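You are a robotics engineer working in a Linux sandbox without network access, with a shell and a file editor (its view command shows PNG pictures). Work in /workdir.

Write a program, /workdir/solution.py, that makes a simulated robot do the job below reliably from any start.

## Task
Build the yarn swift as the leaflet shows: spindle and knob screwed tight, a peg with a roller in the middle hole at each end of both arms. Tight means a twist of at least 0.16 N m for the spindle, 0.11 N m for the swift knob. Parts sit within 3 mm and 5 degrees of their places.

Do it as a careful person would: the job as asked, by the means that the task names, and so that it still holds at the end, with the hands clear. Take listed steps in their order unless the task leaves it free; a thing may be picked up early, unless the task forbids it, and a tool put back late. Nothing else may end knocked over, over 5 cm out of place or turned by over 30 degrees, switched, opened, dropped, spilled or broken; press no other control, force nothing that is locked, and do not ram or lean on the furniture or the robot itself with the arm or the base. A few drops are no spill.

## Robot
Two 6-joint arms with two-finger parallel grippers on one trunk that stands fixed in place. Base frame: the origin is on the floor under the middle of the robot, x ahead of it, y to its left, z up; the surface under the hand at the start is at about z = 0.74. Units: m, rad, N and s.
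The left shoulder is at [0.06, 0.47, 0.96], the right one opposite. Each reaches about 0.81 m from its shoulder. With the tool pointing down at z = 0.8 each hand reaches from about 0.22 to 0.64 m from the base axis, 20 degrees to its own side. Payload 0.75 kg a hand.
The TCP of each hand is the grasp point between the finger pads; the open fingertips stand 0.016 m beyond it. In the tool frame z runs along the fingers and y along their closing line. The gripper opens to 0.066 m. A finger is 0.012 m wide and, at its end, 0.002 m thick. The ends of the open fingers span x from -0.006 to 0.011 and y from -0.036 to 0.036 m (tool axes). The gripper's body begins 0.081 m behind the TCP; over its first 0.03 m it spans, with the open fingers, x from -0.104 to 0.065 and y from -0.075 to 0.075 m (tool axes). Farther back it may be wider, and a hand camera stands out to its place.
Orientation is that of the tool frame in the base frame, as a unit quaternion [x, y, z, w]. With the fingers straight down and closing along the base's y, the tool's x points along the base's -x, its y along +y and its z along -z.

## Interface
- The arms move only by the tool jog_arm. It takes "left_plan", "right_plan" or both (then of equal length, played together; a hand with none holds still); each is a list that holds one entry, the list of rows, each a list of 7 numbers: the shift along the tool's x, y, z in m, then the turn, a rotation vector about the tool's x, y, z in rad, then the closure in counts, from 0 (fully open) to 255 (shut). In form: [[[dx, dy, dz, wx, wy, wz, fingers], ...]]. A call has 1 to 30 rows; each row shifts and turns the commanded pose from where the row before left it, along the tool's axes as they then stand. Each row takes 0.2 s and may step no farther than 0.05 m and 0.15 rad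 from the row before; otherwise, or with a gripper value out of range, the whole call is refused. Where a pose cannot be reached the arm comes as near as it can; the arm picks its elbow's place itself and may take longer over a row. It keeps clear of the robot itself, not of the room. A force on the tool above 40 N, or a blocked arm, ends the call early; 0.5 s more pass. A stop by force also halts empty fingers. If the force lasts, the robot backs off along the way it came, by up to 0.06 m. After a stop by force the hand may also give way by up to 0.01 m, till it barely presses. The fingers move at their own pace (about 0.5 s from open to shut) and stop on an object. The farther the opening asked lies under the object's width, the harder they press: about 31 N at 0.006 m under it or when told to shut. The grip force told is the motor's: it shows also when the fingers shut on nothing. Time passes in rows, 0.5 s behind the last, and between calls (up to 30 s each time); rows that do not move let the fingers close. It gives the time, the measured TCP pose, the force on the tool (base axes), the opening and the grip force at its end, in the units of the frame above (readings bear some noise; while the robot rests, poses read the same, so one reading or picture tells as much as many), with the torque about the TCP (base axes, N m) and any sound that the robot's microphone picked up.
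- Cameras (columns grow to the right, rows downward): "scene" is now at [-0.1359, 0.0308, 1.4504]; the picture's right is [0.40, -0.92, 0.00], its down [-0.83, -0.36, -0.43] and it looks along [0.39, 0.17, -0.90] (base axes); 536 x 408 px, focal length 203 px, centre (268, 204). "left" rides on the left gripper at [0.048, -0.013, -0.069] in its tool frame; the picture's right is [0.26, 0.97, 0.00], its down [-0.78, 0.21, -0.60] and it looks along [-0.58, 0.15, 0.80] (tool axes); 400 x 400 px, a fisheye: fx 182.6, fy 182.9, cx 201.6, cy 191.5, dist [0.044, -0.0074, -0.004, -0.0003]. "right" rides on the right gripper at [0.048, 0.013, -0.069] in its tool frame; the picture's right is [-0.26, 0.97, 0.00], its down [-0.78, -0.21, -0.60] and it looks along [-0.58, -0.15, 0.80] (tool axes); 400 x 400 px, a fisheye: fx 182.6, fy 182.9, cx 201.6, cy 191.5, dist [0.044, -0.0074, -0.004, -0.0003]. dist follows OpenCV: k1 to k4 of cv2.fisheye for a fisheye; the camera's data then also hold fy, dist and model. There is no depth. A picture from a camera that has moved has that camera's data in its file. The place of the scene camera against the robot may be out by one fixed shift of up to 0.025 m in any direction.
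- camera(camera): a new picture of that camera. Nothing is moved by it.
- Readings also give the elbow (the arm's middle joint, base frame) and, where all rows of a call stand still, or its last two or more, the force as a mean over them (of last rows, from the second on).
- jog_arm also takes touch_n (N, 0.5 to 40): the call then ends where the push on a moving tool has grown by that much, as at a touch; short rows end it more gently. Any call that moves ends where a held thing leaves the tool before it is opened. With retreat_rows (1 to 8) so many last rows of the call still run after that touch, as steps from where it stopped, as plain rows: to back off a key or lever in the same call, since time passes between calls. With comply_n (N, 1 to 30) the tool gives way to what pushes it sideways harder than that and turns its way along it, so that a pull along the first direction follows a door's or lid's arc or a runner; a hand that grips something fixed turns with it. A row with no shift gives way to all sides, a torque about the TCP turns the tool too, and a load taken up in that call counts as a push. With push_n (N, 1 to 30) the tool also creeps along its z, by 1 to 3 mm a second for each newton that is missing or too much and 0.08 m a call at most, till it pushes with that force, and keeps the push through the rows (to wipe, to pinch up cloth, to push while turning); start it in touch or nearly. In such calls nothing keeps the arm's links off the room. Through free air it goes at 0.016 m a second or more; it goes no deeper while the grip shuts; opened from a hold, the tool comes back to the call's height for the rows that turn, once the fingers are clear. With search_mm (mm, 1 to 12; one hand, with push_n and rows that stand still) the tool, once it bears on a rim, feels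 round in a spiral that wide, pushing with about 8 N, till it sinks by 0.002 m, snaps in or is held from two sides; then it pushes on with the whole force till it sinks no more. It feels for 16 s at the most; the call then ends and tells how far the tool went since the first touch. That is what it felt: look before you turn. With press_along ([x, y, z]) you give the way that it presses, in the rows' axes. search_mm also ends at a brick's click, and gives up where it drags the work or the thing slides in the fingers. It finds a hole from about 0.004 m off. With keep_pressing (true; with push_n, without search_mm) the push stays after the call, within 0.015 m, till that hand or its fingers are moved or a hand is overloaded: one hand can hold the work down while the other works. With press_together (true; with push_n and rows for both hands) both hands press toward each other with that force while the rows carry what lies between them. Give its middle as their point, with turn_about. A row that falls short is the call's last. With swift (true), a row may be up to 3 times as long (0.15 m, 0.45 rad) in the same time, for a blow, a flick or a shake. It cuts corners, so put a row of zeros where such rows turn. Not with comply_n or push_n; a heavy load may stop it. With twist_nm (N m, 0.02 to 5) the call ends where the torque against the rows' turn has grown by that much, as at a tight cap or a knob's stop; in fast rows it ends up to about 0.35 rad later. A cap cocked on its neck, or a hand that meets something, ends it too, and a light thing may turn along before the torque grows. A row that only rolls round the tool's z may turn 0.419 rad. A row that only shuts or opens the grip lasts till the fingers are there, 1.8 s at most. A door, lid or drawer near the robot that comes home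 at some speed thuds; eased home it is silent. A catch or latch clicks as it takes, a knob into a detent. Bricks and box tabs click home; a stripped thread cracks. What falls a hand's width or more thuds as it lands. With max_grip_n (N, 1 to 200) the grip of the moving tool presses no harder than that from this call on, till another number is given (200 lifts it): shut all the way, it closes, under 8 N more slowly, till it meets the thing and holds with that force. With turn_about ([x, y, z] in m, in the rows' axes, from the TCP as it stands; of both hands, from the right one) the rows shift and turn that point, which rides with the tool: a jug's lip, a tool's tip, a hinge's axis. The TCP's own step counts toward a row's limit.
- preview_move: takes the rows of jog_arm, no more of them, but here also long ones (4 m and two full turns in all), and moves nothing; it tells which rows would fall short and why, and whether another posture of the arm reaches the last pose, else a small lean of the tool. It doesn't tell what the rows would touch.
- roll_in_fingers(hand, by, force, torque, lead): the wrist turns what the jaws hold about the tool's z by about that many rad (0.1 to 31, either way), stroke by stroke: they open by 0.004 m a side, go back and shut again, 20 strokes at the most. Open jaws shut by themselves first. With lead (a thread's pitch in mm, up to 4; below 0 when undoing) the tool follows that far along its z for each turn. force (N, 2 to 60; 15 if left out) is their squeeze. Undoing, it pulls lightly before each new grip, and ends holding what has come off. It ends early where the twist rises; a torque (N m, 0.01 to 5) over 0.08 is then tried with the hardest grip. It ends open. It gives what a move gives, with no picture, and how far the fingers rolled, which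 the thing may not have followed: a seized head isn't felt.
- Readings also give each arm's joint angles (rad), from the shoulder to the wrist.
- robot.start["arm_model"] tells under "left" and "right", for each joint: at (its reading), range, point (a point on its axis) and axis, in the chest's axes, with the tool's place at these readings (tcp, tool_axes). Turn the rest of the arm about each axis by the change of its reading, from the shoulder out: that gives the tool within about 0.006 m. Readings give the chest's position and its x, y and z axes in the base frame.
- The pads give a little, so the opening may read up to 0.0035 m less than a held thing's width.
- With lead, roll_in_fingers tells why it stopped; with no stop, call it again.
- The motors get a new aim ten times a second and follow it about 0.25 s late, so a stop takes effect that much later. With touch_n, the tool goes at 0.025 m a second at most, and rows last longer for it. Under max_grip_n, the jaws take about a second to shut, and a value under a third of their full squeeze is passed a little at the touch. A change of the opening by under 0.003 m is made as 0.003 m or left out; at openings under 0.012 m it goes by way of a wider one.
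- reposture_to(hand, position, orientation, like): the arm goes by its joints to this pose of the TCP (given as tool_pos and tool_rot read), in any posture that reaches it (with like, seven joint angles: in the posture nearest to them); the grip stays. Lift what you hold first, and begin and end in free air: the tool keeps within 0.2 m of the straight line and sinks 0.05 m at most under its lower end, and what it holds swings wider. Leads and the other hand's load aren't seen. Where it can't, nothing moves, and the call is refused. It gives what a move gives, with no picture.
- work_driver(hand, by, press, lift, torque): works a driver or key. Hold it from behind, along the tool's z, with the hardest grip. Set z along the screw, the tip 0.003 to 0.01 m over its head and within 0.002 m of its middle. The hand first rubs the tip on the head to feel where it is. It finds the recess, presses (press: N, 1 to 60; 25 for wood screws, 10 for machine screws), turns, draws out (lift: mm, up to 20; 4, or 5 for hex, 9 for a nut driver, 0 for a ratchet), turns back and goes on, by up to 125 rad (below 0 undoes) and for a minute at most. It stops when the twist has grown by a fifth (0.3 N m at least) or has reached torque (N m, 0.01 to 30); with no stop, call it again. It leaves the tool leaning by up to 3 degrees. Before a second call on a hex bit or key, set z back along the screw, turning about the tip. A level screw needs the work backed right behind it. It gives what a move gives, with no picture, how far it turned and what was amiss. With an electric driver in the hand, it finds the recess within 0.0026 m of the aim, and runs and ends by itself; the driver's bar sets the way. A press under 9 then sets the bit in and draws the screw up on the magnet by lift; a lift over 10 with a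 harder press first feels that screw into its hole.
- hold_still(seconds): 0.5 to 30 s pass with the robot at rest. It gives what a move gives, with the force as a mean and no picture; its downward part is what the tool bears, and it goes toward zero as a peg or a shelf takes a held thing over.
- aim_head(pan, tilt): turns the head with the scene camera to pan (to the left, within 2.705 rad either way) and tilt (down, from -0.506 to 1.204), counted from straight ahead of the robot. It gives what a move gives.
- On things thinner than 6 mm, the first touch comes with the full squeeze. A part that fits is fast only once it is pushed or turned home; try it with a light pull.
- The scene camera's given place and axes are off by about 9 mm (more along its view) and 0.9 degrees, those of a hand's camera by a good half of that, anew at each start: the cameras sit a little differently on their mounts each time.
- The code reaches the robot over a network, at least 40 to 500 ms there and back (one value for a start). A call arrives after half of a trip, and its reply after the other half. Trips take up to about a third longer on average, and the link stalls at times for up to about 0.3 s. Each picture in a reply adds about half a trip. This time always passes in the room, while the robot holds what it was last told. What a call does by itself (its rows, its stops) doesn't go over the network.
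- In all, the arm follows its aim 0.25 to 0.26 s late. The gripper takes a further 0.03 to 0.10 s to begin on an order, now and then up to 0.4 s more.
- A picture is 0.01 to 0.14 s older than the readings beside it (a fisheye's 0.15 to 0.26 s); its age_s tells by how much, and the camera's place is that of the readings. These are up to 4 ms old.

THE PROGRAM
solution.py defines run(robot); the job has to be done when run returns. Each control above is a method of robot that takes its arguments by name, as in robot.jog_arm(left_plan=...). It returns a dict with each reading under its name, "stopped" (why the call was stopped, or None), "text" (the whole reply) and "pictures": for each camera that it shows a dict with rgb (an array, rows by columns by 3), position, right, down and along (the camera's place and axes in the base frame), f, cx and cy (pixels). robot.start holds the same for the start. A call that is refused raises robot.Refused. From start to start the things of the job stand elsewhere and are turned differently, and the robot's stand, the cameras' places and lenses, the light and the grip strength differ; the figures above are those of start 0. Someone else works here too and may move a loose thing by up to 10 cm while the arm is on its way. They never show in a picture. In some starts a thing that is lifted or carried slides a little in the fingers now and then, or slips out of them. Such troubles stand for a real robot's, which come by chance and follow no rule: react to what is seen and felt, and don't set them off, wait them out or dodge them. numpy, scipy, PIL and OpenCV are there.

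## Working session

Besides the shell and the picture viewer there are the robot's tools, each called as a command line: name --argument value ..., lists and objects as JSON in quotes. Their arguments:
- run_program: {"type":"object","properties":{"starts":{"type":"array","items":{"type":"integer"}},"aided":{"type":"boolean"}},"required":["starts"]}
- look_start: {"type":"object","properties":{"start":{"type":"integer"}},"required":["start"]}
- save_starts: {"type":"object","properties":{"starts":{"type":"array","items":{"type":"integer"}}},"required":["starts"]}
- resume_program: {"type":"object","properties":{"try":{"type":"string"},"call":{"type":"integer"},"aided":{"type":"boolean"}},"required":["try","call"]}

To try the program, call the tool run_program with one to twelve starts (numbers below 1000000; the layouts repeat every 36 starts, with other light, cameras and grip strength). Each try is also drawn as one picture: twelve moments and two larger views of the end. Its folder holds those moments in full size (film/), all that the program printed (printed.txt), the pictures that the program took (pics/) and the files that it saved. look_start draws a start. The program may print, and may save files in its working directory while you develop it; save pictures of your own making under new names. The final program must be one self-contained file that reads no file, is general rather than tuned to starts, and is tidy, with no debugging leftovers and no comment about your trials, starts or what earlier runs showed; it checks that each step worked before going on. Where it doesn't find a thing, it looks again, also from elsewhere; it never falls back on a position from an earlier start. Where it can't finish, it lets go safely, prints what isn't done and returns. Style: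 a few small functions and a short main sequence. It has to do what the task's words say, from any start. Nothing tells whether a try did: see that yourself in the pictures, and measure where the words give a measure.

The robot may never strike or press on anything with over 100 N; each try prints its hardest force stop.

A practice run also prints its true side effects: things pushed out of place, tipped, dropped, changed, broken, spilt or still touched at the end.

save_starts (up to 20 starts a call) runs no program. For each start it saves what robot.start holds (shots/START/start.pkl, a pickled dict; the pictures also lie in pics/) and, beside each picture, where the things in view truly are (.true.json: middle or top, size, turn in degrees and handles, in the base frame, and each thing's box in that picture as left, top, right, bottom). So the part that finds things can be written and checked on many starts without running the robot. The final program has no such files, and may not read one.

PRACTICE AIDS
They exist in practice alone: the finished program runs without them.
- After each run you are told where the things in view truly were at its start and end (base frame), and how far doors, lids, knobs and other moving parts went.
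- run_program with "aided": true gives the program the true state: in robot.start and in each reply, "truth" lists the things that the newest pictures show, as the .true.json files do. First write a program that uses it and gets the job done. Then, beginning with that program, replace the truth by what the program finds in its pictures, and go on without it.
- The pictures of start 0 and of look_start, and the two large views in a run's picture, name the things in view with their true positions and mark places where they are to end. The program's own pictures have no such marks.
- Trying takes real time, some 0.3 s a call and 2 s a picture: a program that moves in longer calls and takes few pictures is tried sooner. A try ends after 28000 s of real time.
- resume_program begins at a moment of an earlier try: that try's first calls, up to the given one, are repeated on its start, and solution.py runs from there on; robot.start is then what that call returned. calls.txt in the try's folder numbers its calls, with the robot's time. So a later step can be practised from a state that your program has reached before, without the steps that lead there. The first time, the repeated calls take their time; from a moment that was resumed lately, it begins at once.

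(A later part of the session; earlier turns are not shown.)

```bash
cd /workdir && cat src/g_find.py src/h_skills.py
```

```text
# ---------------------------------------------------------------- finding parts

STRIDE = 3 * MM  # of the maps in which parts are sought


def unexplained(view, bodies):
    """A mask of the pixels that show neither the robot nor one of these bodies."""
    pixels = np.mgrid[:400:2, :400:2].T.reshape(-1, 2) + .5
    clear = view.inside(pixels) & (cast(view, pixels, view.screens + bodies)[1] < 0)
    return cv2.resize(clear.reshape(200, 200).astype(np.float32), (400, 400))


def footprints(part, pose):
    """Masks, seen from above, of a part's first solid, of all of it and of a band around it."""
    half = int(norm(part.high - part.low) / 2 / STRIDE) + 6
    masks = np.zeros((len(part.solids), 2 * half + 1, 2 * half + 1), np.float32)
    for mask, solid in zip(masks, part.solids):
        corners = (apply(pose, solid.corners)[:, :2] * .95 / STRIDE + half).round().astype(np.int32)
        cv2.fillConvexPoly(mask, cv2.convexHull(corners), 1)
    whole = masks.max(0)
    return masks[0], whole, cv2.dilate(whole, disc(5 * CELL)) - cv2.dilate(whole, disc(2 * CELL))


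def sightings(view, part, clear):
    """Poses on the table, the likeliest first, where a patch of the part's colour has its size."""
    colour, bare = part.solids[0].colour[:3], bareness(view.image)
    coloured = resemblance(view.image, colour, .07 + .25 * norm(unit(colour) - unit(np.ones(3))), .48)
    layers = np.dstack([coloured * clear, (1 - bare) * clear + .5 * (1 - clear), bare * clear + .5 * (1 - clear)])
    ground = view.camera.pose[:2, 3] + STRIDE * np.mgrid[-150:151, -150:151].T
    near = norm(ground - view.camera.pose[:2, 3], axis=2) < .3
    found = []
    for lying, yaws in postures(part):
        top = apply(resting(part, np.zeros(2), 0., lying), part.solids[0].corners)[:, 2].max() - lying * part.high[0]
        maps = view.sample(view.project(np.dstack([ground, np.full(near.shape, top)])), layers)
        for yaw in yaws:
            masks = footprints(part, resting(part, np.zeros(2), yaw, lying))
            if maps[..., 0].sum() < .5 * masks[0].sum():
                break
            score = near * np.prod([cv2.filter2D(maps[..., k], -1, mask / mask.sum()) for k, mask in enumerate(masks)], 0)
            for _ in range(2):
                spot = ground.reshape(-1, 2)[score.argmax()]
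                found.append((score.max(), resting(part, spot, yaw, lying)))
                score[norm(ground - spot, axis=2) < .03] = 0
    found.sort(key=lambda sighting: -sighting[0])
    DEV.scores = [round(float(s), 2) for s, _ in found[:3]]  #dev
    return [pose for score, pose in found[:3] if score > .22]


def postures(part):
    """The ways in which a part can rest: whether it lies on its side, and the headings that look different."""
    if part.kind in (*BARS, RACK):
        return [(False, np.arange(0, 180, 4) * DEG)]
    return [(False, [0.])] * (part.kind not in (SPINDLE, PEG)) + [(True, np.arange(0, 360, 15) * DEG)] * (part.kind == SPINDLE or part.dropped)


def distinctness(view, part, others):
    """How far (0 to 1) the picture has the part's colours within its outline and bare table around it."""
    corners = view.project(apply(part.pose, lattice(part.low, part.high, .05))).round().astype(int)
    (left, top), (right, bottom) = (corners.min(0) - 8).clip(0, 390), (corners.max(0) + 8).clip(10, 400)
    pixels = np.mgrid[left:right, top:bottom].T
    _, owner, colour = cast(view, np.vstack(pixels), [part, *others, *view.screens])
    owner = np.where(view.inside(pixels), owner.reshape(pixels.shape[:2]), 99)
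    seen, own = view.sample(pixels), (owner == 0).astype(np.uint8)
    core = cv2.distanceTransform(own, cv2.DIST_L2, 3).clip(1, 2) - 1
    band = (cv2.distanceTransform(1 - own, cv2.DIST_L2, 3) < 6) & (owner != 0)
    open_ = band & (cv2.distanceTransform((owner < 0).astype(np.uint8), cv2.DIST_L2, 3) > 2)
    hidden = band & (owner > len(others)) & (part.kind not in (*BARS, RACK))
    alike = norm(unit(seen) - unit(colour.reshape(seen.shape)), axis=2) < .14
    within = (core * alike * (1 - resemblance(seen, np.full(3, .9), .04, .3))).sum() / (core.sum() + 1)
    around = ((bareness(seen) * open_).sum() + 20) / (open_.sum() + .5 * hidden.sum() + 20)
    DEV.shares = np.round([within, around], 2).tolist()  #dev
    return min(within, around)


def spot(view, part, needed):
    """Seeks a part in the picture, and takes its place from there if outline and colours fit."""
    world, rack = part.world, part.world.all(RACK)[0]
    others = [other for other in world.known(but=part.family()) if not other.missing]
    places = [(None, pose, ON_TABLE * 4 if pose[2, 2] > .7 else spread(4, 4, 4, 4, 4, 8))
              for pose in sightings(view, part, unexplained(view, others))]
    if part.kind in (PEG, SPINDLE) and rack.shown and not rack.missing:
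        holes = [rack.pose @ frame((x * MM, 0, 4 * MM)) for x in RACK_HOLES]
        places[:0] = [(rack, hole, spread(.2, .2, .2, .7, .7, 0)) for hole in holes
                      if all(norm(gap(hole, other.pose)[:3]) > .01 for other in others if other is not rack)]
    if part.dropped and part.seat.parent:
        places.append((part.seat.parent, part.seat.pose, spread(.5, .5, 5, 3, 3, 3)))
    for parent, pose, doubt in places:
        memory = world.memory()
        part.put(parent, pose, doubt)
        if parent is None:
            part.tie_to(view.camera)
        DEV.shares = None  #dev
        fits = part in world.fit(view, [part], needed - .15 * (part.kind in (*BARS, RACK)))
        confirmed = fits and (parent or part.shown > 15 and distinctness(view, part, others) > needed)
        if fits: say('SPOT', part.kind, DEV.scores, part.shown, part.found, (part.centre / MM).round(), DEV.shares, confirmed)  #dev
        if confirmed:
            part.missing = False
            return True
        world.recall(memory)
    return False


LOOKALIKES = {KNOB: (*BARS, RACK), SPINDLE: (ROLLER, RACK), PEG: (RACK, PALE)}


def spot_missing(view, world, needed):
    """Seeks the missing parts, the large ones first, but none while a part that looks like it is missing."""
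    for part in sorted(world.parts, key=lambda part: -np.prod(part.high - part.low) * (part.kind not in LOOKALIKES)):
        if part.missing and not any(other.missing and other.kind in LOOKALIKES.get(part.kind, ()) for other in world.parts):
            spot(view, part, needed)


def tell_feet_apart(view, world):
    """Weighs which of the two dark bars has its notch up, and swaps their names if need be."""
    pair = world.all(BASE) + world.all(FOOT)
    for part, other in (pair, pair[::-1]):
        for sign, solids in ((1, part.solids), (-1, other.solids)):
            edges = outline(view, [Body(solids, part.pose)], world.known(but=[part]))
            edges = edges[abs(edges["local"][:, 0]) < .02]
            if len(edges) and part.found > .5 and not part.missing:
                part.votes += sign * edges["weight"] @ (match(view, edges, edges["pixel"], 1)[1] - .5)
    say('VOTES', [round(float(part.votes)) for part in pair])  #dev
    if pair[0].votes + pair[1].votes < 0 and not any(part.parent for part in pair):
        for part, kind in zip(pair, (FOOT, BASE)):
            part.kind, part.solids, part.votes = kind, SHAPES[kind], -part.votes


def map_table(view, world):
    """Notes where the table is bare; what else stands on it counts as high, and the wide leaflet as leaning back."""
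    ground = np.dstack([CORNER + CELL * np.mgrid[:GRID[1], :GRID[0]].T, np.full(GRID, TABLE)])
    near = norm(ground - view.camera.pose[:3, 3], axis=2) < .6
    world.bare += near * view.sample(view.project(ground), bareness(view.image) * unexplained(view, []))
    bare = cv2.morphologyEx((world.bare > .9).astype(np.uint8), cv2.MORPH_OPEN, disc(8 * MM))
    bare |= cv2.dilate((heights_of(world.known()) > TABLE + MM).astype(np.uint8), disc(8 * MM))
    bare = cv2.morphologyEx(bare, cv2.MORPH_CLOSE, disc(.02))
    rim = max(cv2.findContours(bare, cv2.RETR_EXTERNAL, cv2.CHAIN_APPROX_SIMPLE)[0], key=cv2.contourArea)
    table = cv2.fillConvexPoly(np.zeros_like(bare), cv2.convexHull(rim), 1)
    standing = cv2.morphologyEx(table & ~bare, cv2.MORPH_OPEN, disc(.02)) * (ground[..., 0] > .4)
    inward = cv2.distanceTransform(standing, cv2.DIST_L2, 5) * CELL
    leaflet = cv2.distanceTransform((inward < .07).astype(np.uint8), cv2.DIST_L2, 5) * CELL < .11
    heights = np.where(leaflet, (.02 + 2 * inward).clip(0, .3), .2) * standing
    world.backdrop = (TABLE + heights + 2 * MM * (1 - (table & bare))).astype(np.float32)


# ---------------------------------------------------------------- looking around

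# Places of the hand (x, y and yaw in degrees) from which the cameras see all of the table.
POSTS = [(.34, .82, 0), (.48, .8, 90), (.5, .58, 90), (.58, .6, 0), (.33, .47, 0), (.48, .4, -90), (.55, .2, 0),
         (.43, .17, -90), (.32, .12, 0), (.32, -.05, 0), (.32, -.28, 0), (.45, -.33, 90), (.55, -.14, 0), (.42, -.12, 90)]


def facing(arm, point, yaw=0., tilt=0.):
    """A pose with the fingers down, tilted away from the shoulder."""
    away = heading(point - shoulder(arm.side))
    return frame(point) @ turned(Z, away) @ turned(Y, -tilt * DEG) @ turned(Z, yaw * DEG - away) @ DOWN


def park(arm):
    rest = facing(arm, np.array([.38, .12 + .48 * arm.side, .97]))
    if norm(gap(arm.pose, rest)[:3]) > .05:
        travel(arm, rest)


def go(arm, pose):
    """Clears the other hand away and moves this one to a pose in free air."""
    park(next(other for other in arm.world.arms if other is not arm))
    travel(arm, pose)
    arm.regain_aim()


def look_from(world, x, y, yaw, needed=.7):
    """Seeks the missing parts from high over a place, or from as near to it as a hand comes."""
    arm = world.arms[int(y < 0)]
    away = np.array([max(x, .3), y, .96]) - shoulder(arm.side)
    go(arm, facing(arm, shoulder(arm.side) + unit(away) * min(norm(away), .58), yaw, 15 * (norm(away) > .54)))
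    arm.grip(WIDE)
    arm.look()
    spot_missing(arm.view, world, needed)
    tell_feet_apart(arm.view, world)
    return arm.view


def find_missing(world):
    """Looks for missing parts where they last were, then all over the table, each round from other places."""
    for needed, shift in ((.7, (-.02, .03, 25)), (.62, (.03, -.04, -25)), (.55, (-.05, 0, 50))):
        last_seen = [(*part.centre[:2], yaw) for yaw in (0, 80) for part in world.known() if part.missing]
        for post in last_seen[:4] + POSTS[::-1]:
            missing = [part.kind for part in world.parts if part.missing]
            if not missing:
                return
            say('MISSING', missing)  #dev
            look_from(world, *np.add(post, shift), needed)
    raise Trouble(f"the {missing[0]} is not to be found")


# ---------------------------------------------------------------- handling a part

IN_FINGERS = spread(.5, .1, .5, .15, 1, .2)  # how far a held part may shift between two looks
IN_SEAT = spread(.5, .5, 1.5, 1, 1, 1)
PLAY = {BASE: 1.5 * ON_TABLE, RACK: 2 * ON_TABLE, FOOT: spread(.1, .1, 0, 0, 0, .7),
        PALE: spread(.1, .1, .1, 1, 1, 3), RED: spread(.1, .1, 0, .2, .2, .7)}


class Seat:
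    """Where a part belongs on another one, or on the table; entry is the height in mm at which they first meet."""

    def __init__(self, parent, local, entry=0.):
        self.parent, self.local, self.entry = parent, local, entry * MM

    pose = Node.pose

    def miss(self, part):
        """The step from the nearest of the part's right poses to its actual one."""
        return min((gap(twin, part.pose) for twin in twins(part, self.pose)), key=norm)

    def has(self, part):
        miss = self.miss(part)
        near = norm(miss[:3]) < (2.8 if self.parent else 15) * MM and norm(miss[3:5]) < 4.5 * DEG
        if part.kind == PEG:
            near = norm(miss[:2]) < 4 * MM and miss[2] < 4 * MM and norm(miss[3:5]) < 15 * DEG
        return near and part.parent is self.parent and not part.missing


def top_of(part):
    return max(apply(part.pose, solid.corners)[:, 2].max() for solid in part.solids)


def unsettle(part):
    """Allows for the shifts that a touch brings about in all that is joined to this part."""
    for member in part.lineage()[-1].family():
        if member.kind in PLAY:
            member.loosen(PLAY[member.kind])


def see(arm, part, scale=1.):
    """Makes sure by a look that a part is where it is thought to be, allowing for more and more of a shift."""
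    for scale in (scale, 4, 10):
        if part.parent is arm:
            part.loosen(scale * IN_FINGERS, TIP)
        else:
            part.loosen(scale * (IN_SEAT if part.parent or part.pose[2, 2] < .7 else ON_TABLE))
        if part in arm.look():
            return
        say('NOT SEEN', part.kind, part.shown, part.found)  #dev
        if isinstance(part.parent, Part):
            unsettle(part)
    root = part.lineage()[-1]
    for member in root.family() if root.kind == RACK else [part]:
        member.missing = part.parent is not arm
    raise Trouble(f"the {part.kind} is not where it was thought to be")


def reach_for(arm, part, grasp):
    """Brings the open fingers down around a part."""
    over = min(top_of(part) - apply(part.pose @ grasp, TIP)[2], .035) + .012
    go(arm, raised(part.pose @ grasp, over + .04))
    arm.grip(HOLDS[part.kind][3] + 16 * MM)
    see(arm, part, 0)
    for trust in (1, .5):
        arm.approach(raised(part.pose @ grasp, over), trust)
    see(arm, part, .3)
    for _ in range(4):
        arm.line(part.pose @ grasp, .005)
        miss = apply(inv(arm.pose) @ part.pose @ grasp, TIP) - TIP
        say('at grasp', miss / MM)  #dev
        if (abs(miss) < np.array([1.5, 2, 1.2]) * MM).all():
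            break


def take(arm, part, grasp):
    """Grips a part and lifts it clear."""
    reach_for(arm, part, grasp)
    arm.grip(0)
    say('GRIP', part.kind, arm.opening / MM)  #dev
    unsettle(part)
    if abs(arm.opening + 1.5 * MM - HOLDS[part.kind][3]) > 4 * MM:
        raise Trouble(f"the fingers have missed the {part.kind}")
    off_centre = apply(inv(arm.pose) @ part.pose, HOLDS[part.kind][1] * Z)[1]
    part.put(arm, frame(-off_centre * arm.pose[:3, 1]) @ part.pose, spread(1.2, .4, 1.2, .4, 1.5, .6), TIP)
    arm.line(raised(arm.pose, .035), .005)
    see(arm, part, 0)


def line_up(arm, part, seat):
    """Holds the part just over its seat; gives the tool's pose with the part in place."""
    options = twins(part, seat.pose)
    cost = strain(arm, options @ inv(part.local), arm.opening + 12 * MM, Relief(arm.world, but=[part]))
    if cost.min() >= NEVER:
        raise Trouble(f"the {part.kind} cannot be put in place as it is held")
    twin = inv(seat.pose) @ options[cost.argmin()]

    def tool():
        return seat.pose @ twin @ inv(part.local)

    go(arm, raised(tool(), seat.entry + .035))
    for attempt in range(7):
        see(arm, part, 3 if attempt == 0 else 1)
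        miss = gap(seat.pose, part.pose @ inv(twin))
        say('LINE UP', mm(miss))  #dev
        if attempt > 1 and norm(miss[:2]) < (.5 + .12 * attempt) * MM or attempt and not seat.parent:
            break
        arm.approach(raised(tool(), seat.entry + (.012 if attempt == 0 else .004)), 1 / min(attempt + 1, 3))
    return tool()


def sink(arm, tool, push):
    """Lowers the held part until the tool has this pose, feeling around wherever it catches."""
    def height():
        return apply(arm.pose, TIP)[2] - apply(tool, TIP)[2]

    caught = 0
    while height() > 1.2 * MM:
        before = height()
        if caught > 3:
            raise Trouble(f"the {arm.load.kind} does not go in")
        if caught:
            turns = np.arange(1, 25) * np.pi / 4
            radius = np.sin(turns / 6) * (1 + caught) * MM
            stir = np.c_[np.cos(turns), np.sin(turns), np.zeros((24, 3)), 8 * np.sin(turns * .6)] * radius[:, None]
            arm.run(arm.joints_for(nudge(raised(tool, before), stir)), push)
        else:
            arm.line(raised(tool, max(before - 9 * MM, -MM)), .003)
        say('sink', caught, height() / MM, mm(gap(tool, arm.pose)), arm.force)  #dev
        caught = caught + 1 if before - height() < 3 * MM else 0
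        if caught and height() < 2.5 * MM:
            break
    arm.run(arm.joints_for(np.array([tool] * 3)), push)


def let_go(arm, part, parent):
    """Opens the fingers, draws the hand up and sees where the part has come to rest."""
    arm.line(arm.pose)
    pose = part.pose @ raised(DOWN, part.high[2]) if part.pose[2, 2] < -.7 else part.pose
    if parent or pose[2, 2] < .7:
        part.put(parent, pose, IN_SEAT * (1, 1, 1, 4, 4, 1) if part.kind == PEG else IN_SEAT)
    else:
        part.put(None, resting(part, part.centre, heading(pose[:3, 0])), ON_TABLE)
    unsettle(part)
    arm.grip(arm.opening + 14 * MM)
    arm.line(raised(arm.pose, .05), .01)
    see(arm, part, .5)


def put_down(arm, part, seat):
    sink(arm, line_up(arm, part, seat), 4 if seat.parent else 2)
    let_go(arm, part, seat.parent)
    say('PLACED', part.kind, mm(seat.miss(part)))  #dev


def set_aside(arm):
    """Puts what a hand holds on the table, wherever that is easiest."""
    part, relief = arm.load, Relief(arm.world, but=[arm.load])
    put_down(arm, part, Seat(None, min(stopovers(part, relief), key=lambda stop: strain(
        arm, twins(part, stop) @ inv(part.local), arm.opening + 12 * MM, relief).min())))


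def back_off(world):
    """After a mishap, lifts the hands clear and gives up for lost what they no longer hold."""
    for arm in world.arms:
        if arm.load:
            arm.take_in(arm.robot.hold_still(seconds=1))
        if (part := arm.load) and arm.opening < EMPTY:
            part.put(None, resting(part, part.centre, heading(part.pose[:3, 0])), ON_TABLE)
            part.missing = part.dropped = True
        if not arm.load and arm.closure == 255:
            arm.grip(arm.opening + 12 * MM)
        if arm.pose[2, 3] < .94:
            arm.line(raised(arm.pose, .04), .01)
            arm.regain_aim()
    unsettle(world.all(BASE)[0])


def persist(world, attempt, times=8):
    """Repeats an attempt until it tells that its work is done, backing off after each mishap."""
    trouble = None
    for _ in range(times):
        try:
            if trouble:
                back_off(world)
            trouble = None
            if attempt():
                return
        except Trouble as mishap:
            trouble = mishap
            say('TROUBLE', trouble)  #dev
    raise trouble or Trouble("it did not come out right")


def bring(part, seat):
    """Gets a part to its seat, from wherever it is."""
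    world, part.seat, goals = part.world, seat, []

    def attempt():
        if part.parent not in world.arms:
            find_missing(world)
            if seat.has(part):
                return True
            cost, arm, grasp, stop = route(part, seat.pose)
            if cost >= NEVER:
                raise Trouble(f"no hand can get the {part.kind} to its place")
            goals[:] = [seat if stop is None else Seat(None, stop)] * 3
            take(arm, part, grasp)
        if goals:
            put_down(part.parent, part, goals.pop())
        else:
            set_aside(part.parent)
        return seat.has(part)

    persist(world, attempt, 12)
    checkpoint(world, 'done ' + part.kind)  #dev
```

```bash
cd /workdir && cat src/i_work.py src/j_main.py dev/harness.py dev/mk.sh dev/lg dev/ed.py dev/worlds.py dev/lib.py; cat /tmp/u.py; cat /tmp/both.sh
```

```text
# ---------------------------------------------------------------- screwing, pressing and turning

SWING = 2.6  # rad that the wrist turns to either side


def stroke(arm, part, level, push, idle, goal, step):
    """Grips a screw part anew and turns it clockwise until the twist beyond the idle one reaches the goal.

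    Gives the highest such twist that was felt steadily, and adds the readings of free running to idle.
    """
    def tools(angles):
        point = np.r_[part.pose[:2, 3], part.parent.pose[2, 3] + level]
        return frame(point) @ turned(Z, heading(point - shoulder(arm.side)) + angles) @ DOWN @ frame(-TIP)

    if norm(apply(arm.pose, TIP) - apply(tools(0), TIP)) > .01:
        go(arm, raised(tools(SWING), .1))
        arm.grip(HOLDS[part.kind][3] + 16 * MM)
        see(arm, part, 0)
    else:
        arm.run(arm.joints_for(raised(tools(np.arange(SWING, arm.joints[5] - .14, -.14)[::-1]), .003)))
    arm.approach(raised(tools(SWING), .02), .5)
    see(arm, part, .3)
    arm.approach(tools(SWING), .5)
    arm.grip(0)
    best, heavy = 0., 0.
    for angle in np.arange(SWING, step - SWING, -step):
        arm.run(arm.joints_for(tools(angle - step * np.array([1, 2, 3]) / 3)), push)
        twist = arm.twist - np.median(idle)
        if twist > .08:
            twist = arm.steady_twist() - np.median(idle)
        if twist > .06:
            best, heavy = max(best, twist), heavy + step
            say('twist', angle, twist, arm.force, (apply(arm.pose, TIP)[2] - TABLE) / MM)  #dev
        elif not heavy:
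            idle.append(arm.twist)
        if best > goal or heavy > 1.2:
            break
    say('STROKE', part.kind, part.local[2, 3] / MM, 'turned', SWING - angle, 'idle', np.median(idle), 'best', best, arm.force, (apply(arm.pose, TIP)[2] - TABLE) / MM, arm.opening / MM)  #dev
    arm.line(arm.pose)
    arm.grip(HOLDS[part.kind][3] + 16 * MM)
    unsettle(part)
    return best


def screw_tight(arm, part, home, level, push, needed):
    """Screws a part down to its home height until two strokes have felt more than the needed twist."""
    idle, twists = [.04], []

    def attempt():
        goal = needed + max(.065 - .01 * len(twists), .01)
        before = part.local[2, 3]
        twist = stroke(arm, part, level * MM, push, idle, goal, .1 if twists else .25 if before < (home + 2) * MM else .42)
        if twist > .08:
            twists.append(twist)
        else:
            part.local = raised(part.local, -min(.8 * MM, max(part.local[2, 3] - home * MM, 0)))
        return sum(twist > goal for twist in twists) > 1 and part.local[2, 3] < (home + 2) * MM

    persist(arm.world, attempt, 20)
    arm.line(raised(arm.pose, top_of(part) + .02 - apply(arm.pose, TIP)[2]), .01)
    see(arm, part, .3)
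    checkpoint(arm.world, 'tight ' + part.kind)  #dev


def measure(arm, part):
    """Looks at a part from both sides, which tells its height."""
    above = raised(arm.pose, .01)
    for side in (1, -1):
        arm.line(above @ frame((.01, side * .05, 0)))
        see(arm, part, 0)


def press(peg, seat):
    """Pushes a peg into its hole with the shut fingertips, going along as the swift's arm dips."""
    world, hole = peg.world, apply(seat.pose, peg.high * Z)
    outward, proud = unit((hole - seat.parent.pose[:3, 3]) * (1, 1, 0)), seat.miss(peg)[2]
    ways = [(arm, facing(arm, hole, heading(hole - shoulder(arm.side)) / DEG, tilt) @ frame(-TIP - X * min(tilt / 2, 4) * MM))
            for arm in world.arms for tilt in (0, 8, 16, 24, 32, 40)]
    relief = Relief(world, but=[peg])
    arm, tool = min(ways, key=lambda way: strain(way[0], raised(way[1], [.05]), 0, relief) + norm(way[0].pose[:3, 3] - hole))

    def over_top(height):
        return frame(apply(peg.pose, peg.high * Z) - hole + height * Z) @ tool

    go(arm, over_top(.04))
    arm.grip(0)
    for trust in (1, .5):
        arm.approach(over_top(.025), trust)
    see(arm, peg, .3)
    arm.approach(over_top(.004), .5)
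    start = over_top(0)[2, 3]
    arm.line(over_top(-.003), .002)
    for push in (3, 5, 7, 9, 11, 13, 15, 18, 21, 24, 27, 27):
        sunk = start - arm.pose[2, 3]
        dip = max(0, sunk - proud * np.clip((push - 8) / 10, 0, 1))
        arm.run(arm.joints_for(np.array([frame(.6 * dip * outward + (arm.pose[2, 3] - tool[2, 3]) * Z) @ tool] * 3)), push)
        say('press', push, (arm.pose[:3, 3] - tool[:3, 3]) @ np.c_[outward, np.cross(Z, outward), Z] / MM, arm.force, near_truth(hole))  #dev
        if sunk > .045:
            break
    arm.line(frame((arm.pose[2, 3] - tool[2, 3]) * Z * (arm.pose[2, 3] > tool[2, 3])) @ tool, .003)
    arm.line(raised(tool, .045), .006)
    peg.put(seat.parent, raised(seat.pose, 2 * MM), spread(.2, .2, 3, 2, 2, 0))
    unsettle(peg)
    see(arm, peg, 0)
    measure(arm, peg)
    say('PRESSED', mm(seat.miss(peg)), near_truth(hole))  #dev
    return seat.miss(peg)[2] < 2 * MM


def turn_arms(arm, pale, yaw):
    """Turns the swift's arms, one of them between the open fingers, to this heading on the base."""
    def attempt():
        angle = wrap(yaw - heading(pale.local[:3, 0]))
        if abs(angle) < 3 * DEG:
            return True
        hub = frame(pale.pose[:3, 3]) @ turned(Z, heading(pale.pose[:3, 0]))
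        cages = turned(Z, np.arange(4) * np.pi / 2)[:, None] @ frame((.075, 0, .011)) @ turned(Z, [0, np.pi]) @ DOWN @ frame(-TIP)
        arcs = hub @ turned(Z, angle * np.sin(np.linspace(0, np.pi / 2, int(abs(angle) / .06) + 4))) @ np.vstack(cages)[:, None]
        relief = Relief(arm.world)
        arc = arcs[np.argmin(strain(arm, arcs[:, 0], .045, relief) + strain(arm, raised(arcs, .1), .045, relief).max(1))]
        grasp = inv(pale.pose) @ arc[0]
        go(arm, raised(arc[0], .05))
        arm.grip(.05)
        see(arm, pale, 0)
        arm.approach(raised(pale.pose @ grasp, .02), 1)
        arm.line(pale.pose @ grasp, .005)
        arm.grip(.031)
        pale.local = pale.local @ turned(Z, angle)
        arm.run(arm.joints_for(arc))
        arm.grip(.05)
        arm.line(raised(arm.pose, .05), .01)
        unsettle(pale)
        see(arm, pale, 0)
        say('TURNED', heading(pale.local[:3, 0]) / DEG)  #dev

    persist(arm.world, attempt)


# ---------------------------------------------------------------- the place for the swift

def at(z, yaw=0, x=0):
    return frame((x * MM, 0, z * MM)) @ turned(Z, yaw * DEG)


def choose_site(base, foot):
    """A pose for the base where the arms can turn, both hands reach one end, and little has to be moved."""
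    world = base.world
    small = [part for part in world.parts if part.kind not in (*BARS, RACK) and part.parent is None]
    spots = lattice((.39, .04, TABLE), (.5, .34, TABLE), .01)
    sites = frame(spots)[:, None] @ turned(Z, np.arange(-200, -20, 7.5) * DEG)
    fixed, everything = Relief(world, but=[base, foot, *small, *world.all(SPINDLE)]), Relief(world, but=[base, *small])
    sweep = np.vstack(apply(turned(Z, np.arange(120) * 3 * DEG), lattice((.06, 0, .06), (.196, 0, .06), .02)))
    cost = 2. * ~everything.bare_under(base, sites, .02)
    for margin, price in ((.008, NEVER), (.016, 1), (.03, .3)):
        cost += price * ((fixed.room(spots[:, None] + sweep, margin) < 0)[:, None] | ~fixed.bare_under(base, sites, margin)
                         | ~fixed.bare_under(foot, sites @ at(0, 90), margin))
    offsets = abs(apply(inv(sites), np.array([part.centre for part in small]))[..., :2])
    cost += .4 * ((offsets.max(-1) < .19) & (offsets.min(-1) < .055)).sum(-1)
    for point, side, reach in ((.15 * X, -1, .55), (0 * X, 1, .5)):
        cost += 12 * (norm((apply(sites, point[None]) - shoulder(side))[..., 0, :2], axis=-1) - reach).clip(0)
    say('SITE', cost.min(), mm(gap(np.eye(4), np.vstack(sites)[cost.argmin()])))  #dev
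    if cost.min() >= NEVER:
        raise Trouble("there is no room for the swift")
    return np.vstack(sites)[cost.argmin()]


def clear_site(site, base, foot):
    """Moves aside the parts that lie where the stand will be, or that no hand would reach under the swift."""
    world = base.world
    stand = [Body(SHAPES[BASE], site), Body(SHAPES[FOOT], site @ at(0, 90))]
    arms = [Body(SHAPES[PALE], site @ at(64, yaw)) for yaw in (0, 90)] + [Body(SHAPES[KNOB], site @ at(94))]
    pegs = [Body(SHAPES[ROLLER], site @ at(103, yaw) @ at(0, 0, 150)) for yaw in (0, 90, 180, 270)]
    built_before = {FOOT: stand[:1], SPINDLE: stand, SLEEVE: stand, THRUST: stand, WASHER: arms, KNOB: arms, ROLLER: arms + pegs}
    for part in [part for part in world.parts[::-1] if part.kind in built_before and part.parent is None]:
        now, then = Relief(world, but=[part]), Relief(world, but=[part], more=built_before[part.kind])
        covered = cv2.dilate(heights_of(stand[:1 if part is foot else 2]), disc(.012)) > TABLE + MM
        if heights_of([part])[covered].max() > TABLE + MM or holds(part, part.pose, then).min() > holds(part, part.pose, now).min() + 1.2:
            lying = part.pose[2, 2] < .7
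            places = [place for yaw in np.arange(8 if lying or part is foot else 1) * np.pi / 4
                      for place in free_places(part, then, part.centre, 3 if lying or part is foot else 10, yaw, lying)]
            first = holds(part, part.pose, now).min(2)
            costs = [(first + holds(part, place, then).min(2)).min() + 3 * norm(gap(part.pose, place)[:2]) for place in places]
            say('ASIDE', part.kind, len(places), min(costs, default=NEVER))  #dev
            if not places:
                raise Trouble(f"there is no room to put the {part.kind} aside")
            bring(part, Seat(None, places[np.argmin(costs)]))


# ---------------------------------------------------------------- the job

def survey(world):
    """find the parts"""
    for arm in world.arms:
        arm.regain_aim()
        arm.find_camera()
    for post in POSTS:
        map_table(look_from(world, *post), world)
    find_missing(world)


def lay_cross(world):
    """lay the cross foot on the base"""
    base, foot = world.all(BASE) + world.all(FOOT)
    site = choose_site(base, foot)
    clear_site(site, base, foot)
    bring(base, Seat(None, site))
    if base.pose[:3, 0] @ site[:3, 0] < 0:
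        base.local = base.local @ at(0, 180)
    bring(foot, Seat(base, at(0, 90), 20))


def fit_spindle(world):
    """screw in the spindle"""
    base, spindle = world.all(BASE) + world.all(SPINDLE)
    bring(spindle, Seat(base, at(7), 13))
    screw_tight(world.arms[0], spindle, home=2, level=25, push=6, needed=.16)


def stack_arms(world):
    """put on the sleeve, the washers and the arms"""
    base, sleeve, thrust, pale, red, washer = (world.all(kind)[0] for kind in (BASE, SLEEVE, THRUST, PALE, RED, WASHER))
    for part, height in ((sleeve, 36), (thrust, 56), (pale, 64)):
        bring(part, Seat(base, at(height), 106 - height))
    if pale.local[0, 0] < 0:
        pale.local = pale.local @ at(0, 180)
    bring(red, Seat(pale, at(0, 90), 42))
    bring(washer, Seat(base, at(84), 22))


def fit_knob(world):
    """screw on the knob"""
    base, knob = world.all(BASE) + world.all(KNOB)
    bring(knob, Seat(base, at(101), 5))
    screw_tight(world.arms[0], knob, home=94, level=99, push=3, needed=.11)


def fit_pegs(world):
    """press in the pegs"""
    pale, red = world.all(PALE) + world.all(RED)
    for quarter, peg in enumerate(sorted(world.all(PEG), key=lambda peg: norm(peg.centre - pale.centre))):
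        turn_arms(world.arms[0], pale, quarter * np.pi / 2)
        holes = [Seat(arm, at(4, 0, x)) for arm in (pale, red) for x in (-150, 150)]
        hole = max(holes, key=lambda hole: (inv(pale.parent.pose) @ hole.pose)[0, 3])
        persist(world, lambda: bring(peg, Seat(hole.parent, hole.local @ at(10), 6)) or press(peg, hole), 5)


def fit_rollers(world):
    """put the rollers on the pegs"""
    pale, rollers = world.all(PALE)[0], world.all(ROLLER)
    for quarter in (3, 2, 1, 0):
        turn_arms(world.arms[0], pale, quarter * np.pi / 2)
        peg = max(world.all(PEG), key=lambda peg: (inv(pale.parent.pose) @ peg.pose)[0, 3])
        seat = Seat(peg, at(20 - peg.local[2, 3] / MM), 69)
        roller = min(rollers, key=lambda roller: holds(roller, roller.pose, Relief(world, but=[roller])).min())
        bring(roller, seat)
        rollers.remove(roller)
    turn_arms(world.arms[0], pale, 0)


def stand_clear(world):
    """Sets down whatever is still held and takes both hands away."""
    def attempt():
        for arm in world.arms:
            if arm.load:
                set_aside(arm)
            park(arm)
        return True

    persist(world, attempt, 3)


STEPS = [survey, lay_cross, fit_spindle, stack_arms, fit_knob, fit_pegs, fit_rollers]



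# ================================================================ development harness
import pickle, os, time, sys, traceback
np.set_printoptions(precision=1, suppress=True, linewidth=200)
class DEV: out=None; n=0; t=0; rgb=None; pic=0; notes=[]; truth={}; save=True; view=None
def say(*a):
    if DEV.out is None: DEV.out=open('log.txt','w')
    print('[%d %.0f]'%(DEV.n,DEV.t),*[round(float(x),3) if isinstance(x,(float,np.floating)) else x for x in a],file=DEV.out,flush=True)
def note(view,edges,found):
    if not DEV.save: return
    if DEV.view is not view: DEV.view=view; DEV.notes=[]
    DEV.notes.append((view.project(edges['point']),found)); k=3
    im=cv2.resize(((DEV.rgb/255.)**.8*255).astype(np.uint8)[:330,:,::-1],None,fx=k,fy=k,interpolation=cv2.INTER_CUBIC)
    for P,F in DEV.notes:
        for p,f in zip(np.round((P+.5)*k-.5).astype(int).tolist(),F): cv2.circle(im,p,1,(0,255,0) if f>.4 else (0,0,255),-1)
    os.makedirs('o',exist_ok=True); cv2.imwrite('o/%04d.jpg'%DEV.pic,im,[cv2.IMWRITE_JPEG_QUALITY,85])
class Logged:
    def __init__(s,robot):
        s._r=robot; s.start=robot.start; s.Refused=robot.Refused; s._f=open('log.pkl','wb'); s._keep('start',{},robot.start)
    def _keep(s,name,kw,r):
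        DEV.t=r.get('t',DEV.t); r=dict(r)
        if name=='camera':
            c=kw['camera']; DEV.rgb=r['pictures'][c]['rgb']; DEV.pic=DEV.n
            r['pictures']={c:{**r['pictures'][c],'rgb':cv2.imencode('.png',DEV.rgb)[1]}}
        if r.get('truth'): DEV.truth=r['truth']
        pickle.dump((name,kw,r),s._f); s._f.flush()
    def __getattr__(s,name):
        if name.startswith('_'): raise AttributeError(name)
        def call(**kw):
            r=getattr(s._r,name)(**kw); DEV.n+=1; s._keep(name,kw,r)
            more={k:v for k,v in kw.items() if not k.endswith('_plan')}
            extra=[l for l in r['text'].split('\n') if l and not l.startswith(('left_','right_','chest','head','t:','left joints','right joints','stopped'))]
            if name!='camera' and (more or extra or r['stopped']): say('CALL',name,more,r['stopped'],' | '.join(extra)[:500])
            return r
        return call
    def __reduce__(s): return (str,('robot',))
def mm(step): return np.r_[step[:3]/MM,step[3:]/DEG]
class Pick(pickle.Pickler):
    def persistent_id(s,o):
        if isinstance(o,Logged): return 'robot'
        if isinstance(o,type) and globals().get(o.__name__) is o and o.__module__==__name__: return 'class:'+o.__name__
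        if isinstance(o,View): return 'none'
        if isinstance(o,list):
            for k,v in SHAPES.items():
                if v is o: return 'shape:'+k
class Unpick(pickle.Unpickler):
    def persistent_load(s,p):
        return s.robot if p=='robot' else None if p=='none' else globals()[p[6:]] if p[:5]=='class' else SHAPES[p[6:]]
def checkpoint(state,label=''):
    os.makedirs('c',exist_ok=True); say('CHECKPOINT',label)
    with open('c/%04d.pkl'%DEV.n,'wb') as f: Pick(f,1).dump(state)
def restore(path,robot):
    u=Unpick(open(path,'rb')); u.robot=robot; DEV.n=int(path[-8:-4]); return u.load()
def true_pose(t):
    if t['tilt']>45:
        R=rot(Z*t['yaw']*DEG)@rot(X*t['tilt']*DEG)
    else: R=rot(Z*t['yaw']*DEG)
    return frame(np.array(t['centre'])-R[:,2]*t['size'][2]/2,R)
def start_number(): return int(os.getcwd().split('start')[-1].split('_')[0])
def from_truth(world):
    ts=pickle.load(open('/workdir/dev/allt.pkl','rb'))[start_number()%36]
    for t in ts:
        p=next((p for p in world.all(t['name']) if not p.known),None)
        if p: p.put(None,true_pose(t),spread(2,2,.5,.5,.5,5) if p.kind==SPINDLE else ON_TABLE*.5); p.loose=p.kind==SPINDLE
    t=sorted([t for t in ts if t['name']==PEG],key=lambda t:t['centre'][1])[2]
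    world.all(RACK)[0].put(None,frame([*t['centre'][:2],TABLE],rot(Z*t['yaw']*DEG)),ON_TABLE)
    K={0:(.2,-.085),2:(.238,-.257),3:(.26,-.06),6:(.251,-.217),8:(.214,-.04)}
    if start_number()%36 in K: world.all(KNOB)[0].put(None,frame([*K[start_number()%36],TABLE]),ON_TABLE)
def report(world): say('SEEN',' '.join('%s:%.0f/%.2f'%(p.kind.split()[-1] if p.kind not in(PALE,RED,THRUST) else p.kind.split()[0],p.shown,p.found) for p in world.known() if p.shown>8))
_look=Arm.look
def look(self):
    os.makedirs('c',exist_ok=True)
    with open('c/%04d.pkl'%DEV.n,'wb') as f: Pick(f,1).dump(self.world)
    t=time.process_time(); r=_look(self); report(self.world); say('  wobble',mm(self.local[:6]),'cpu',time.process_time()-t); return r
Arm.look=look

def all_truth(): return DEV.truth if isinstance(DEV.truth,list) else sum(DEV.truth.values(),[])
def near_truth(p): return [(t['name'][:3],t['centre'],t['tilt']) if t['name']==PEG else t['tilt'] for t in all_truth() if t['name'] in(BASE,PALE) or t['name']==PEG and norm(t['centre'][:2]-p[:2])<.05]
def resume(robot,path):
    world=restore('/workdir/runs/'+path,robot)
    for A in world.arms: A.take_in(robot.start)
    return world
def run(robot):
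    robot=Logged(robot); t0=time.time()
    if RESUME: world=resume(robot,RESUME)
    else: world=World(); Arm(world,robot,'left'); Arm(world,robot,'right')
    try:
        for step in STEPS[FIRST:LAST]:
            say('STEP',step.__name__,'real %.0f'%(time.time()-t0)); step(world); robot.camera(camera='scene'); checkpoint(world,'after '+step.__name__)
        stand_clear(world); robot.camera(camera='scene'); say('FINISHED','real %.0f'%(time.time()-t0))
    except Exception as e:
        say('FAILED',traceback.format_exc()[-900:] if not isinstance(e,Trouble) else e); print('FAILED',e)
RESUME,FIRST,LAST=None,0,None
#!/bin/bash
# dev build: sources + harness + given experiment
cd /workdir; (echo "import os; os.environ['OPENBLAS_NUM_THREADS']='1'"; cat src/*.py dev/harness.py "$@") > solution.py; python3 -c "import ast;ast.parse(open('solution.py').read())"
#!/bin/bash
# lg run start [grep -v pattern] 
d=/workdir/runs/$(printf %03d $1)_start$2; grep -v "wobble\|reposture_to\|${3:-SEEN}" $d/log.txt | cut -c1-${W:-220}; tail -n 6 $d/printed.txt
def path(p): return p if p[0]=='/' else '/workdir/'+p if '/' in p else __import__('glob').glob('/workdir/src/%s*'%p)[0]
def sub(p,a,b,n=1):
    p=path(p); s=open(p).read(); assert s.count(a)==n,(s.count(a),a); open(p,'w').write(s.replace(a,b))
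def span(p,a,b,new):
    p=path(p); s=open(p).read(); i=s.index(a); j=s.index(b,i+1) if b else len(s); open(p,'w').write(s[:i]+new+s[j:])
def truth_world(s):
    global start_number
    r=Replay('/workdir/runs/030_start108'); world=World(); L,R=Arm(world,r,'left'),Arm(world,r,'right')
    start_number=lambda:s; from_truth(world); return world
def get_world(s):
    if s<12 and s not in(0,): return restore_any('/tmp/w%d.pkl'%(108+s))
    return truth_world(s)
def restore_any(path):
    u=Unpick(open(path,'rb')); u.robot=None; return u.load()
import os; os.environ['OPENBLAS_NUM_THREADS']='1'
import glob,sys
sys.path.insert(0,'/workdir/dev')
from cam import readlog
for f in sorted(glob.glob('/workdir/src/*.py'))+['/workdir/dev/harness.py']: exec(compile(open(f).read(),f,'exec'))
os.path.exists('/workdir/view/a.png') and os.remove('/workdir/view/a.png')
exec(open('/workdir/dev/lib.py').read()); exec(open('/workdir/dev/replay.py').read()); exec(open('/workdir/dev/worlds.py').read())
DEV.save=False; os.chdir('/tmp')
short=lambda k: k.split()[0][:3] if k in(PALE,RED,THRUST) else k.split()[-1][:3]
def say(*a):
    if a[0]=='SITE': O.append('site %.1f %s'%(a[1],a[2][[0,1,5]].round()))
    if a[0]=='ASIDE': O.append('ASIDE')
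def bring(part,seat):
    legs=[]
    for _ in range(5):
        c,arm,g,stop=route(part,seat.pose); legs.append('%s%.1f'%(arm.name[0],c))
        if c>=NEVER: legs[-1]='NEVER'; stop=None
        part.put(None if stop is not None else seat.parent, stop if stop is not None else seat.pose, ON_TABLE)
        if stop is None: break
    if len(legs)>1 or c>1.5 or O[-1]=='ASIDE': O.append(short(part.kind)+':'+'>'.join(legs))
def screw_tight(arm,part,home,**k): part.local=at(home)
def press(peg,seat): peg.local=seat.local; return True
def turn_arms(arm,pale,yaw): pale.local=at(64,yaw/DEG)
for s in map(int,sys.argv[1:]):
    world=get_world(s); O=[]; t=time.process_time()
    for p in world.parts:
        if not p.known: p.put(None,resting(p,np.array([.23,-.1 if p.kind!=KNOB else -.3]),0,p.kind==SPINDLE),ON_TABLE)
        if p.kind==PEG or p.kind==SPINDLE and p.pose[2,2]>.7: p.put(world.all(RACK)[0],p.pose,ON_TABLE)
    try:
        for step in STEPS[1:]: step(world)
    except Trouble as e: O.append(str(e))
    print(s,'%.0fs'%(time.process_time()-t),*O)
(python3 /tmp/t.py 108 109 110 111 112 113 > /tmp/o1 2>&1 & python3 /tmp/t.py 114 115 116 117 118 119 > /tmp/o2 2>&1; wait); cat /tmp/o1 /tmp/o2 | cut -c1-420
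```

```bash
cd /workdir && dev/mk.sh && wc -l solution.py && df -h /workdir | tail -1 && du -sh runs
```

```text
1738 solution.py
/dev/vda        252G  2.4G   79G   3% /
625M	runs
```

run_program --starts '[7,0]' --aided true

```text
start 7: the program ran to its end; ended at 928 s after 510 calls; force stops 0; side effects: none; picture: runs/031_start7/film.png
truly, at the start (base frame, m): swift base middle [0.579, 0.231, 0.75], turned -177.0 degrees; cross foot middle [0.561, 0.431, 0.75], turned -166.0 degrees; riser sleeve middle [0.294, -0.087, 0.75], turned 81.0 degrees; thrust washer middle [0.396, -0.009, 0.744], turned 87.0 degrees; pale arm middle [0.601, 0.584, 0.75], turned -5.0 degrees; red arm middle [0.543, 0.684, 0.75], turned -5.0 degrees; top washer middle [0.462, 0.03, 0.744], turned -128.0 degrees; wooden peg middle [0.549, -0.075, 0.786], turned -109.0 degrees; yarn roller middle [0.536, 0.133, 0.765], turned -127.0 degrees; wooden peg middle [0.533, -0.117, 0.786], turned -109.0 degrees; yarn roller middle [0.571, 0.05, 0.765], turned -63.0 degrees; wooden peg middle [0.518, -0.16, 0.786], turned -109.0 degrees; yarn roller middle [0.433, -0.096, 0.765], turned -88.0 degrees; wooden peg middle [0.503, -0.202, 0.786], turned -109.0 degrees; yarn roller middle [0.355, -0.106, 0.765], turned -64.0 degrees; spindle middle [0.564, -0.033, 0.796], turned -109.0 degrees
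truly, at the end (base frame, m): swift base middle [0.393, 0.149, 0.75], turned -120.0 degrees; cross foot middle [0.393, 0.149, 0.75], turned 151.0 degrees; pale arm middle [0.392, 0.149, 0.814], turned -119.0 degrees; red arm middle [0.392, 0.149, 0.814], turned -29.0 degrees; top washer middle [0.462, 0.03, 0.744], turned -128.0 degrees; wooden peg middle [0.549, -0.075, 0.786], turned -106.0 degrees; yarn roller middle [0.536, 0.133, 0.765], turned -127.0 degrees; wooden peg middle [0.533, -0.117, 0.786], turned -107.0 degrees; yarn roller middle [0.584, 0.174, 0.765], turned -51.0 degrees; wooden peg middle [0.518, -0.159, 0.786], turned -113.0 degrees; yarn roller middle [0.433, -0.096, 0.765], turned -88.0 degrees; wooden peg middle [0.502, -0.202, 0.786], turned -110.0 degrees; yarn roller middle [0.355, -0.106, 0.765], turned -64.0 degrees; spindle middle [0.393, 0.149, 0.794], turned -55.0 degrees; swift knob middle [0.329, -0.311, 0.75], turned -102.0 degrees; peg block middle [0.533, -0.117, 0.751], turned -110.0 degrees
FAILED no hand can get the top washer to its place

start 0: the program ran to its end; ended at 368 s after 204 calls; force stops 0; side effects: swift spindle is still touched; picture: runs/031_start0/film.png
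truly, at the start (base frame, m): swift base middle [0.488, 0.389, 0.75], turned 161.0 degrees; cross foot middle [0.429, 0.539, 0.75], turned -8.0 degrees; riser sleeve middle [0.276, 0.362, 0.75], turned -16.0 degrees; thrust washer middle [0.237, 0.238, 0.744], turned -136.0 degrees; pale arm middle [0.458, 0.647, 0.75], turned -5.0 degrees; red arm middle [0.42, 0.776, 0.75], turned 171.0 degrees; top washer middle [0.506, 0.222, 0.744], turned 160.0 degrees; wooden peg middle [0.562, -0.017, 0.786], turned -105.0 degrees; yarn roller middle [0.253, 0.155, 0.765], turned -132.0 degrees; wooden peg middle [0.55, -0.06, 0.786], turned -105.0 degrees; yarn roller middle [0.266, 0.085, 0.765], turned -78.0 degrees; wooden peg middle [0.538, -0.103, 0.786], turned -105.0 degrees; yarn roller middle [0.268, -0.064, 0.765], turned -75.0 degrees; wooden peg middle [0.526, -0.147, 0.786], turned -105.0 degrees; yarn roller middle [0.306, -0.125, 0.765], turned 14.0 degrees; spindle middle [0.455, 0.045, 0.751], turned -1.0 degrees
truly, at the end (base frame, m): swift base middle [0.409, 0.164, 0.75], turned 64.0 degrees; cross foot middle [0.409, 0.164, 0.75], turned -26.0 degrees; riser sleeve middle [0.276, 0.362, 0.75], turned -16.0 degrees; thrust washer middle [0.237, 0.238, 0.744], turned -136.0 degrees; pale arm middle [0.458, 0.647, 0.75], turned -5.0 degrees; red arm middle [0.42, 0.776, 0.75], turned 171.0 degrees; top washer middle [0.506, 0.222, 0.744], turned 160.0 degrees; wooden peg middle [0.562, -0.017, 0.786], turned -105.0 degrees; yarn roller middle [0.253, 0.155, 0.765], turned -132.0 degrees; wooden peg middle [0.55, -0.06, 0.786], turned -105.0 degrees; yarn roller middle [0.266, 0.085, 0.765], turned -78.0 degrees; wooden peg middle [0.538, -0.103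, 0.786], turned -105.0 degrees; yarn roller middle [0.268, -0.064, 0.765], turned -75.0 degrees; wooden peg middle [0.526, -0.147, 0.786], turned -105.0 degrees; yarn roller middle [0.306, -0.125, 0.765], turned 14.0 degrees; spindle middle [0.399, 0.166, 0.992], turned -1.0 degrees
FAILED the spindle cannot be put in place as it is held
```

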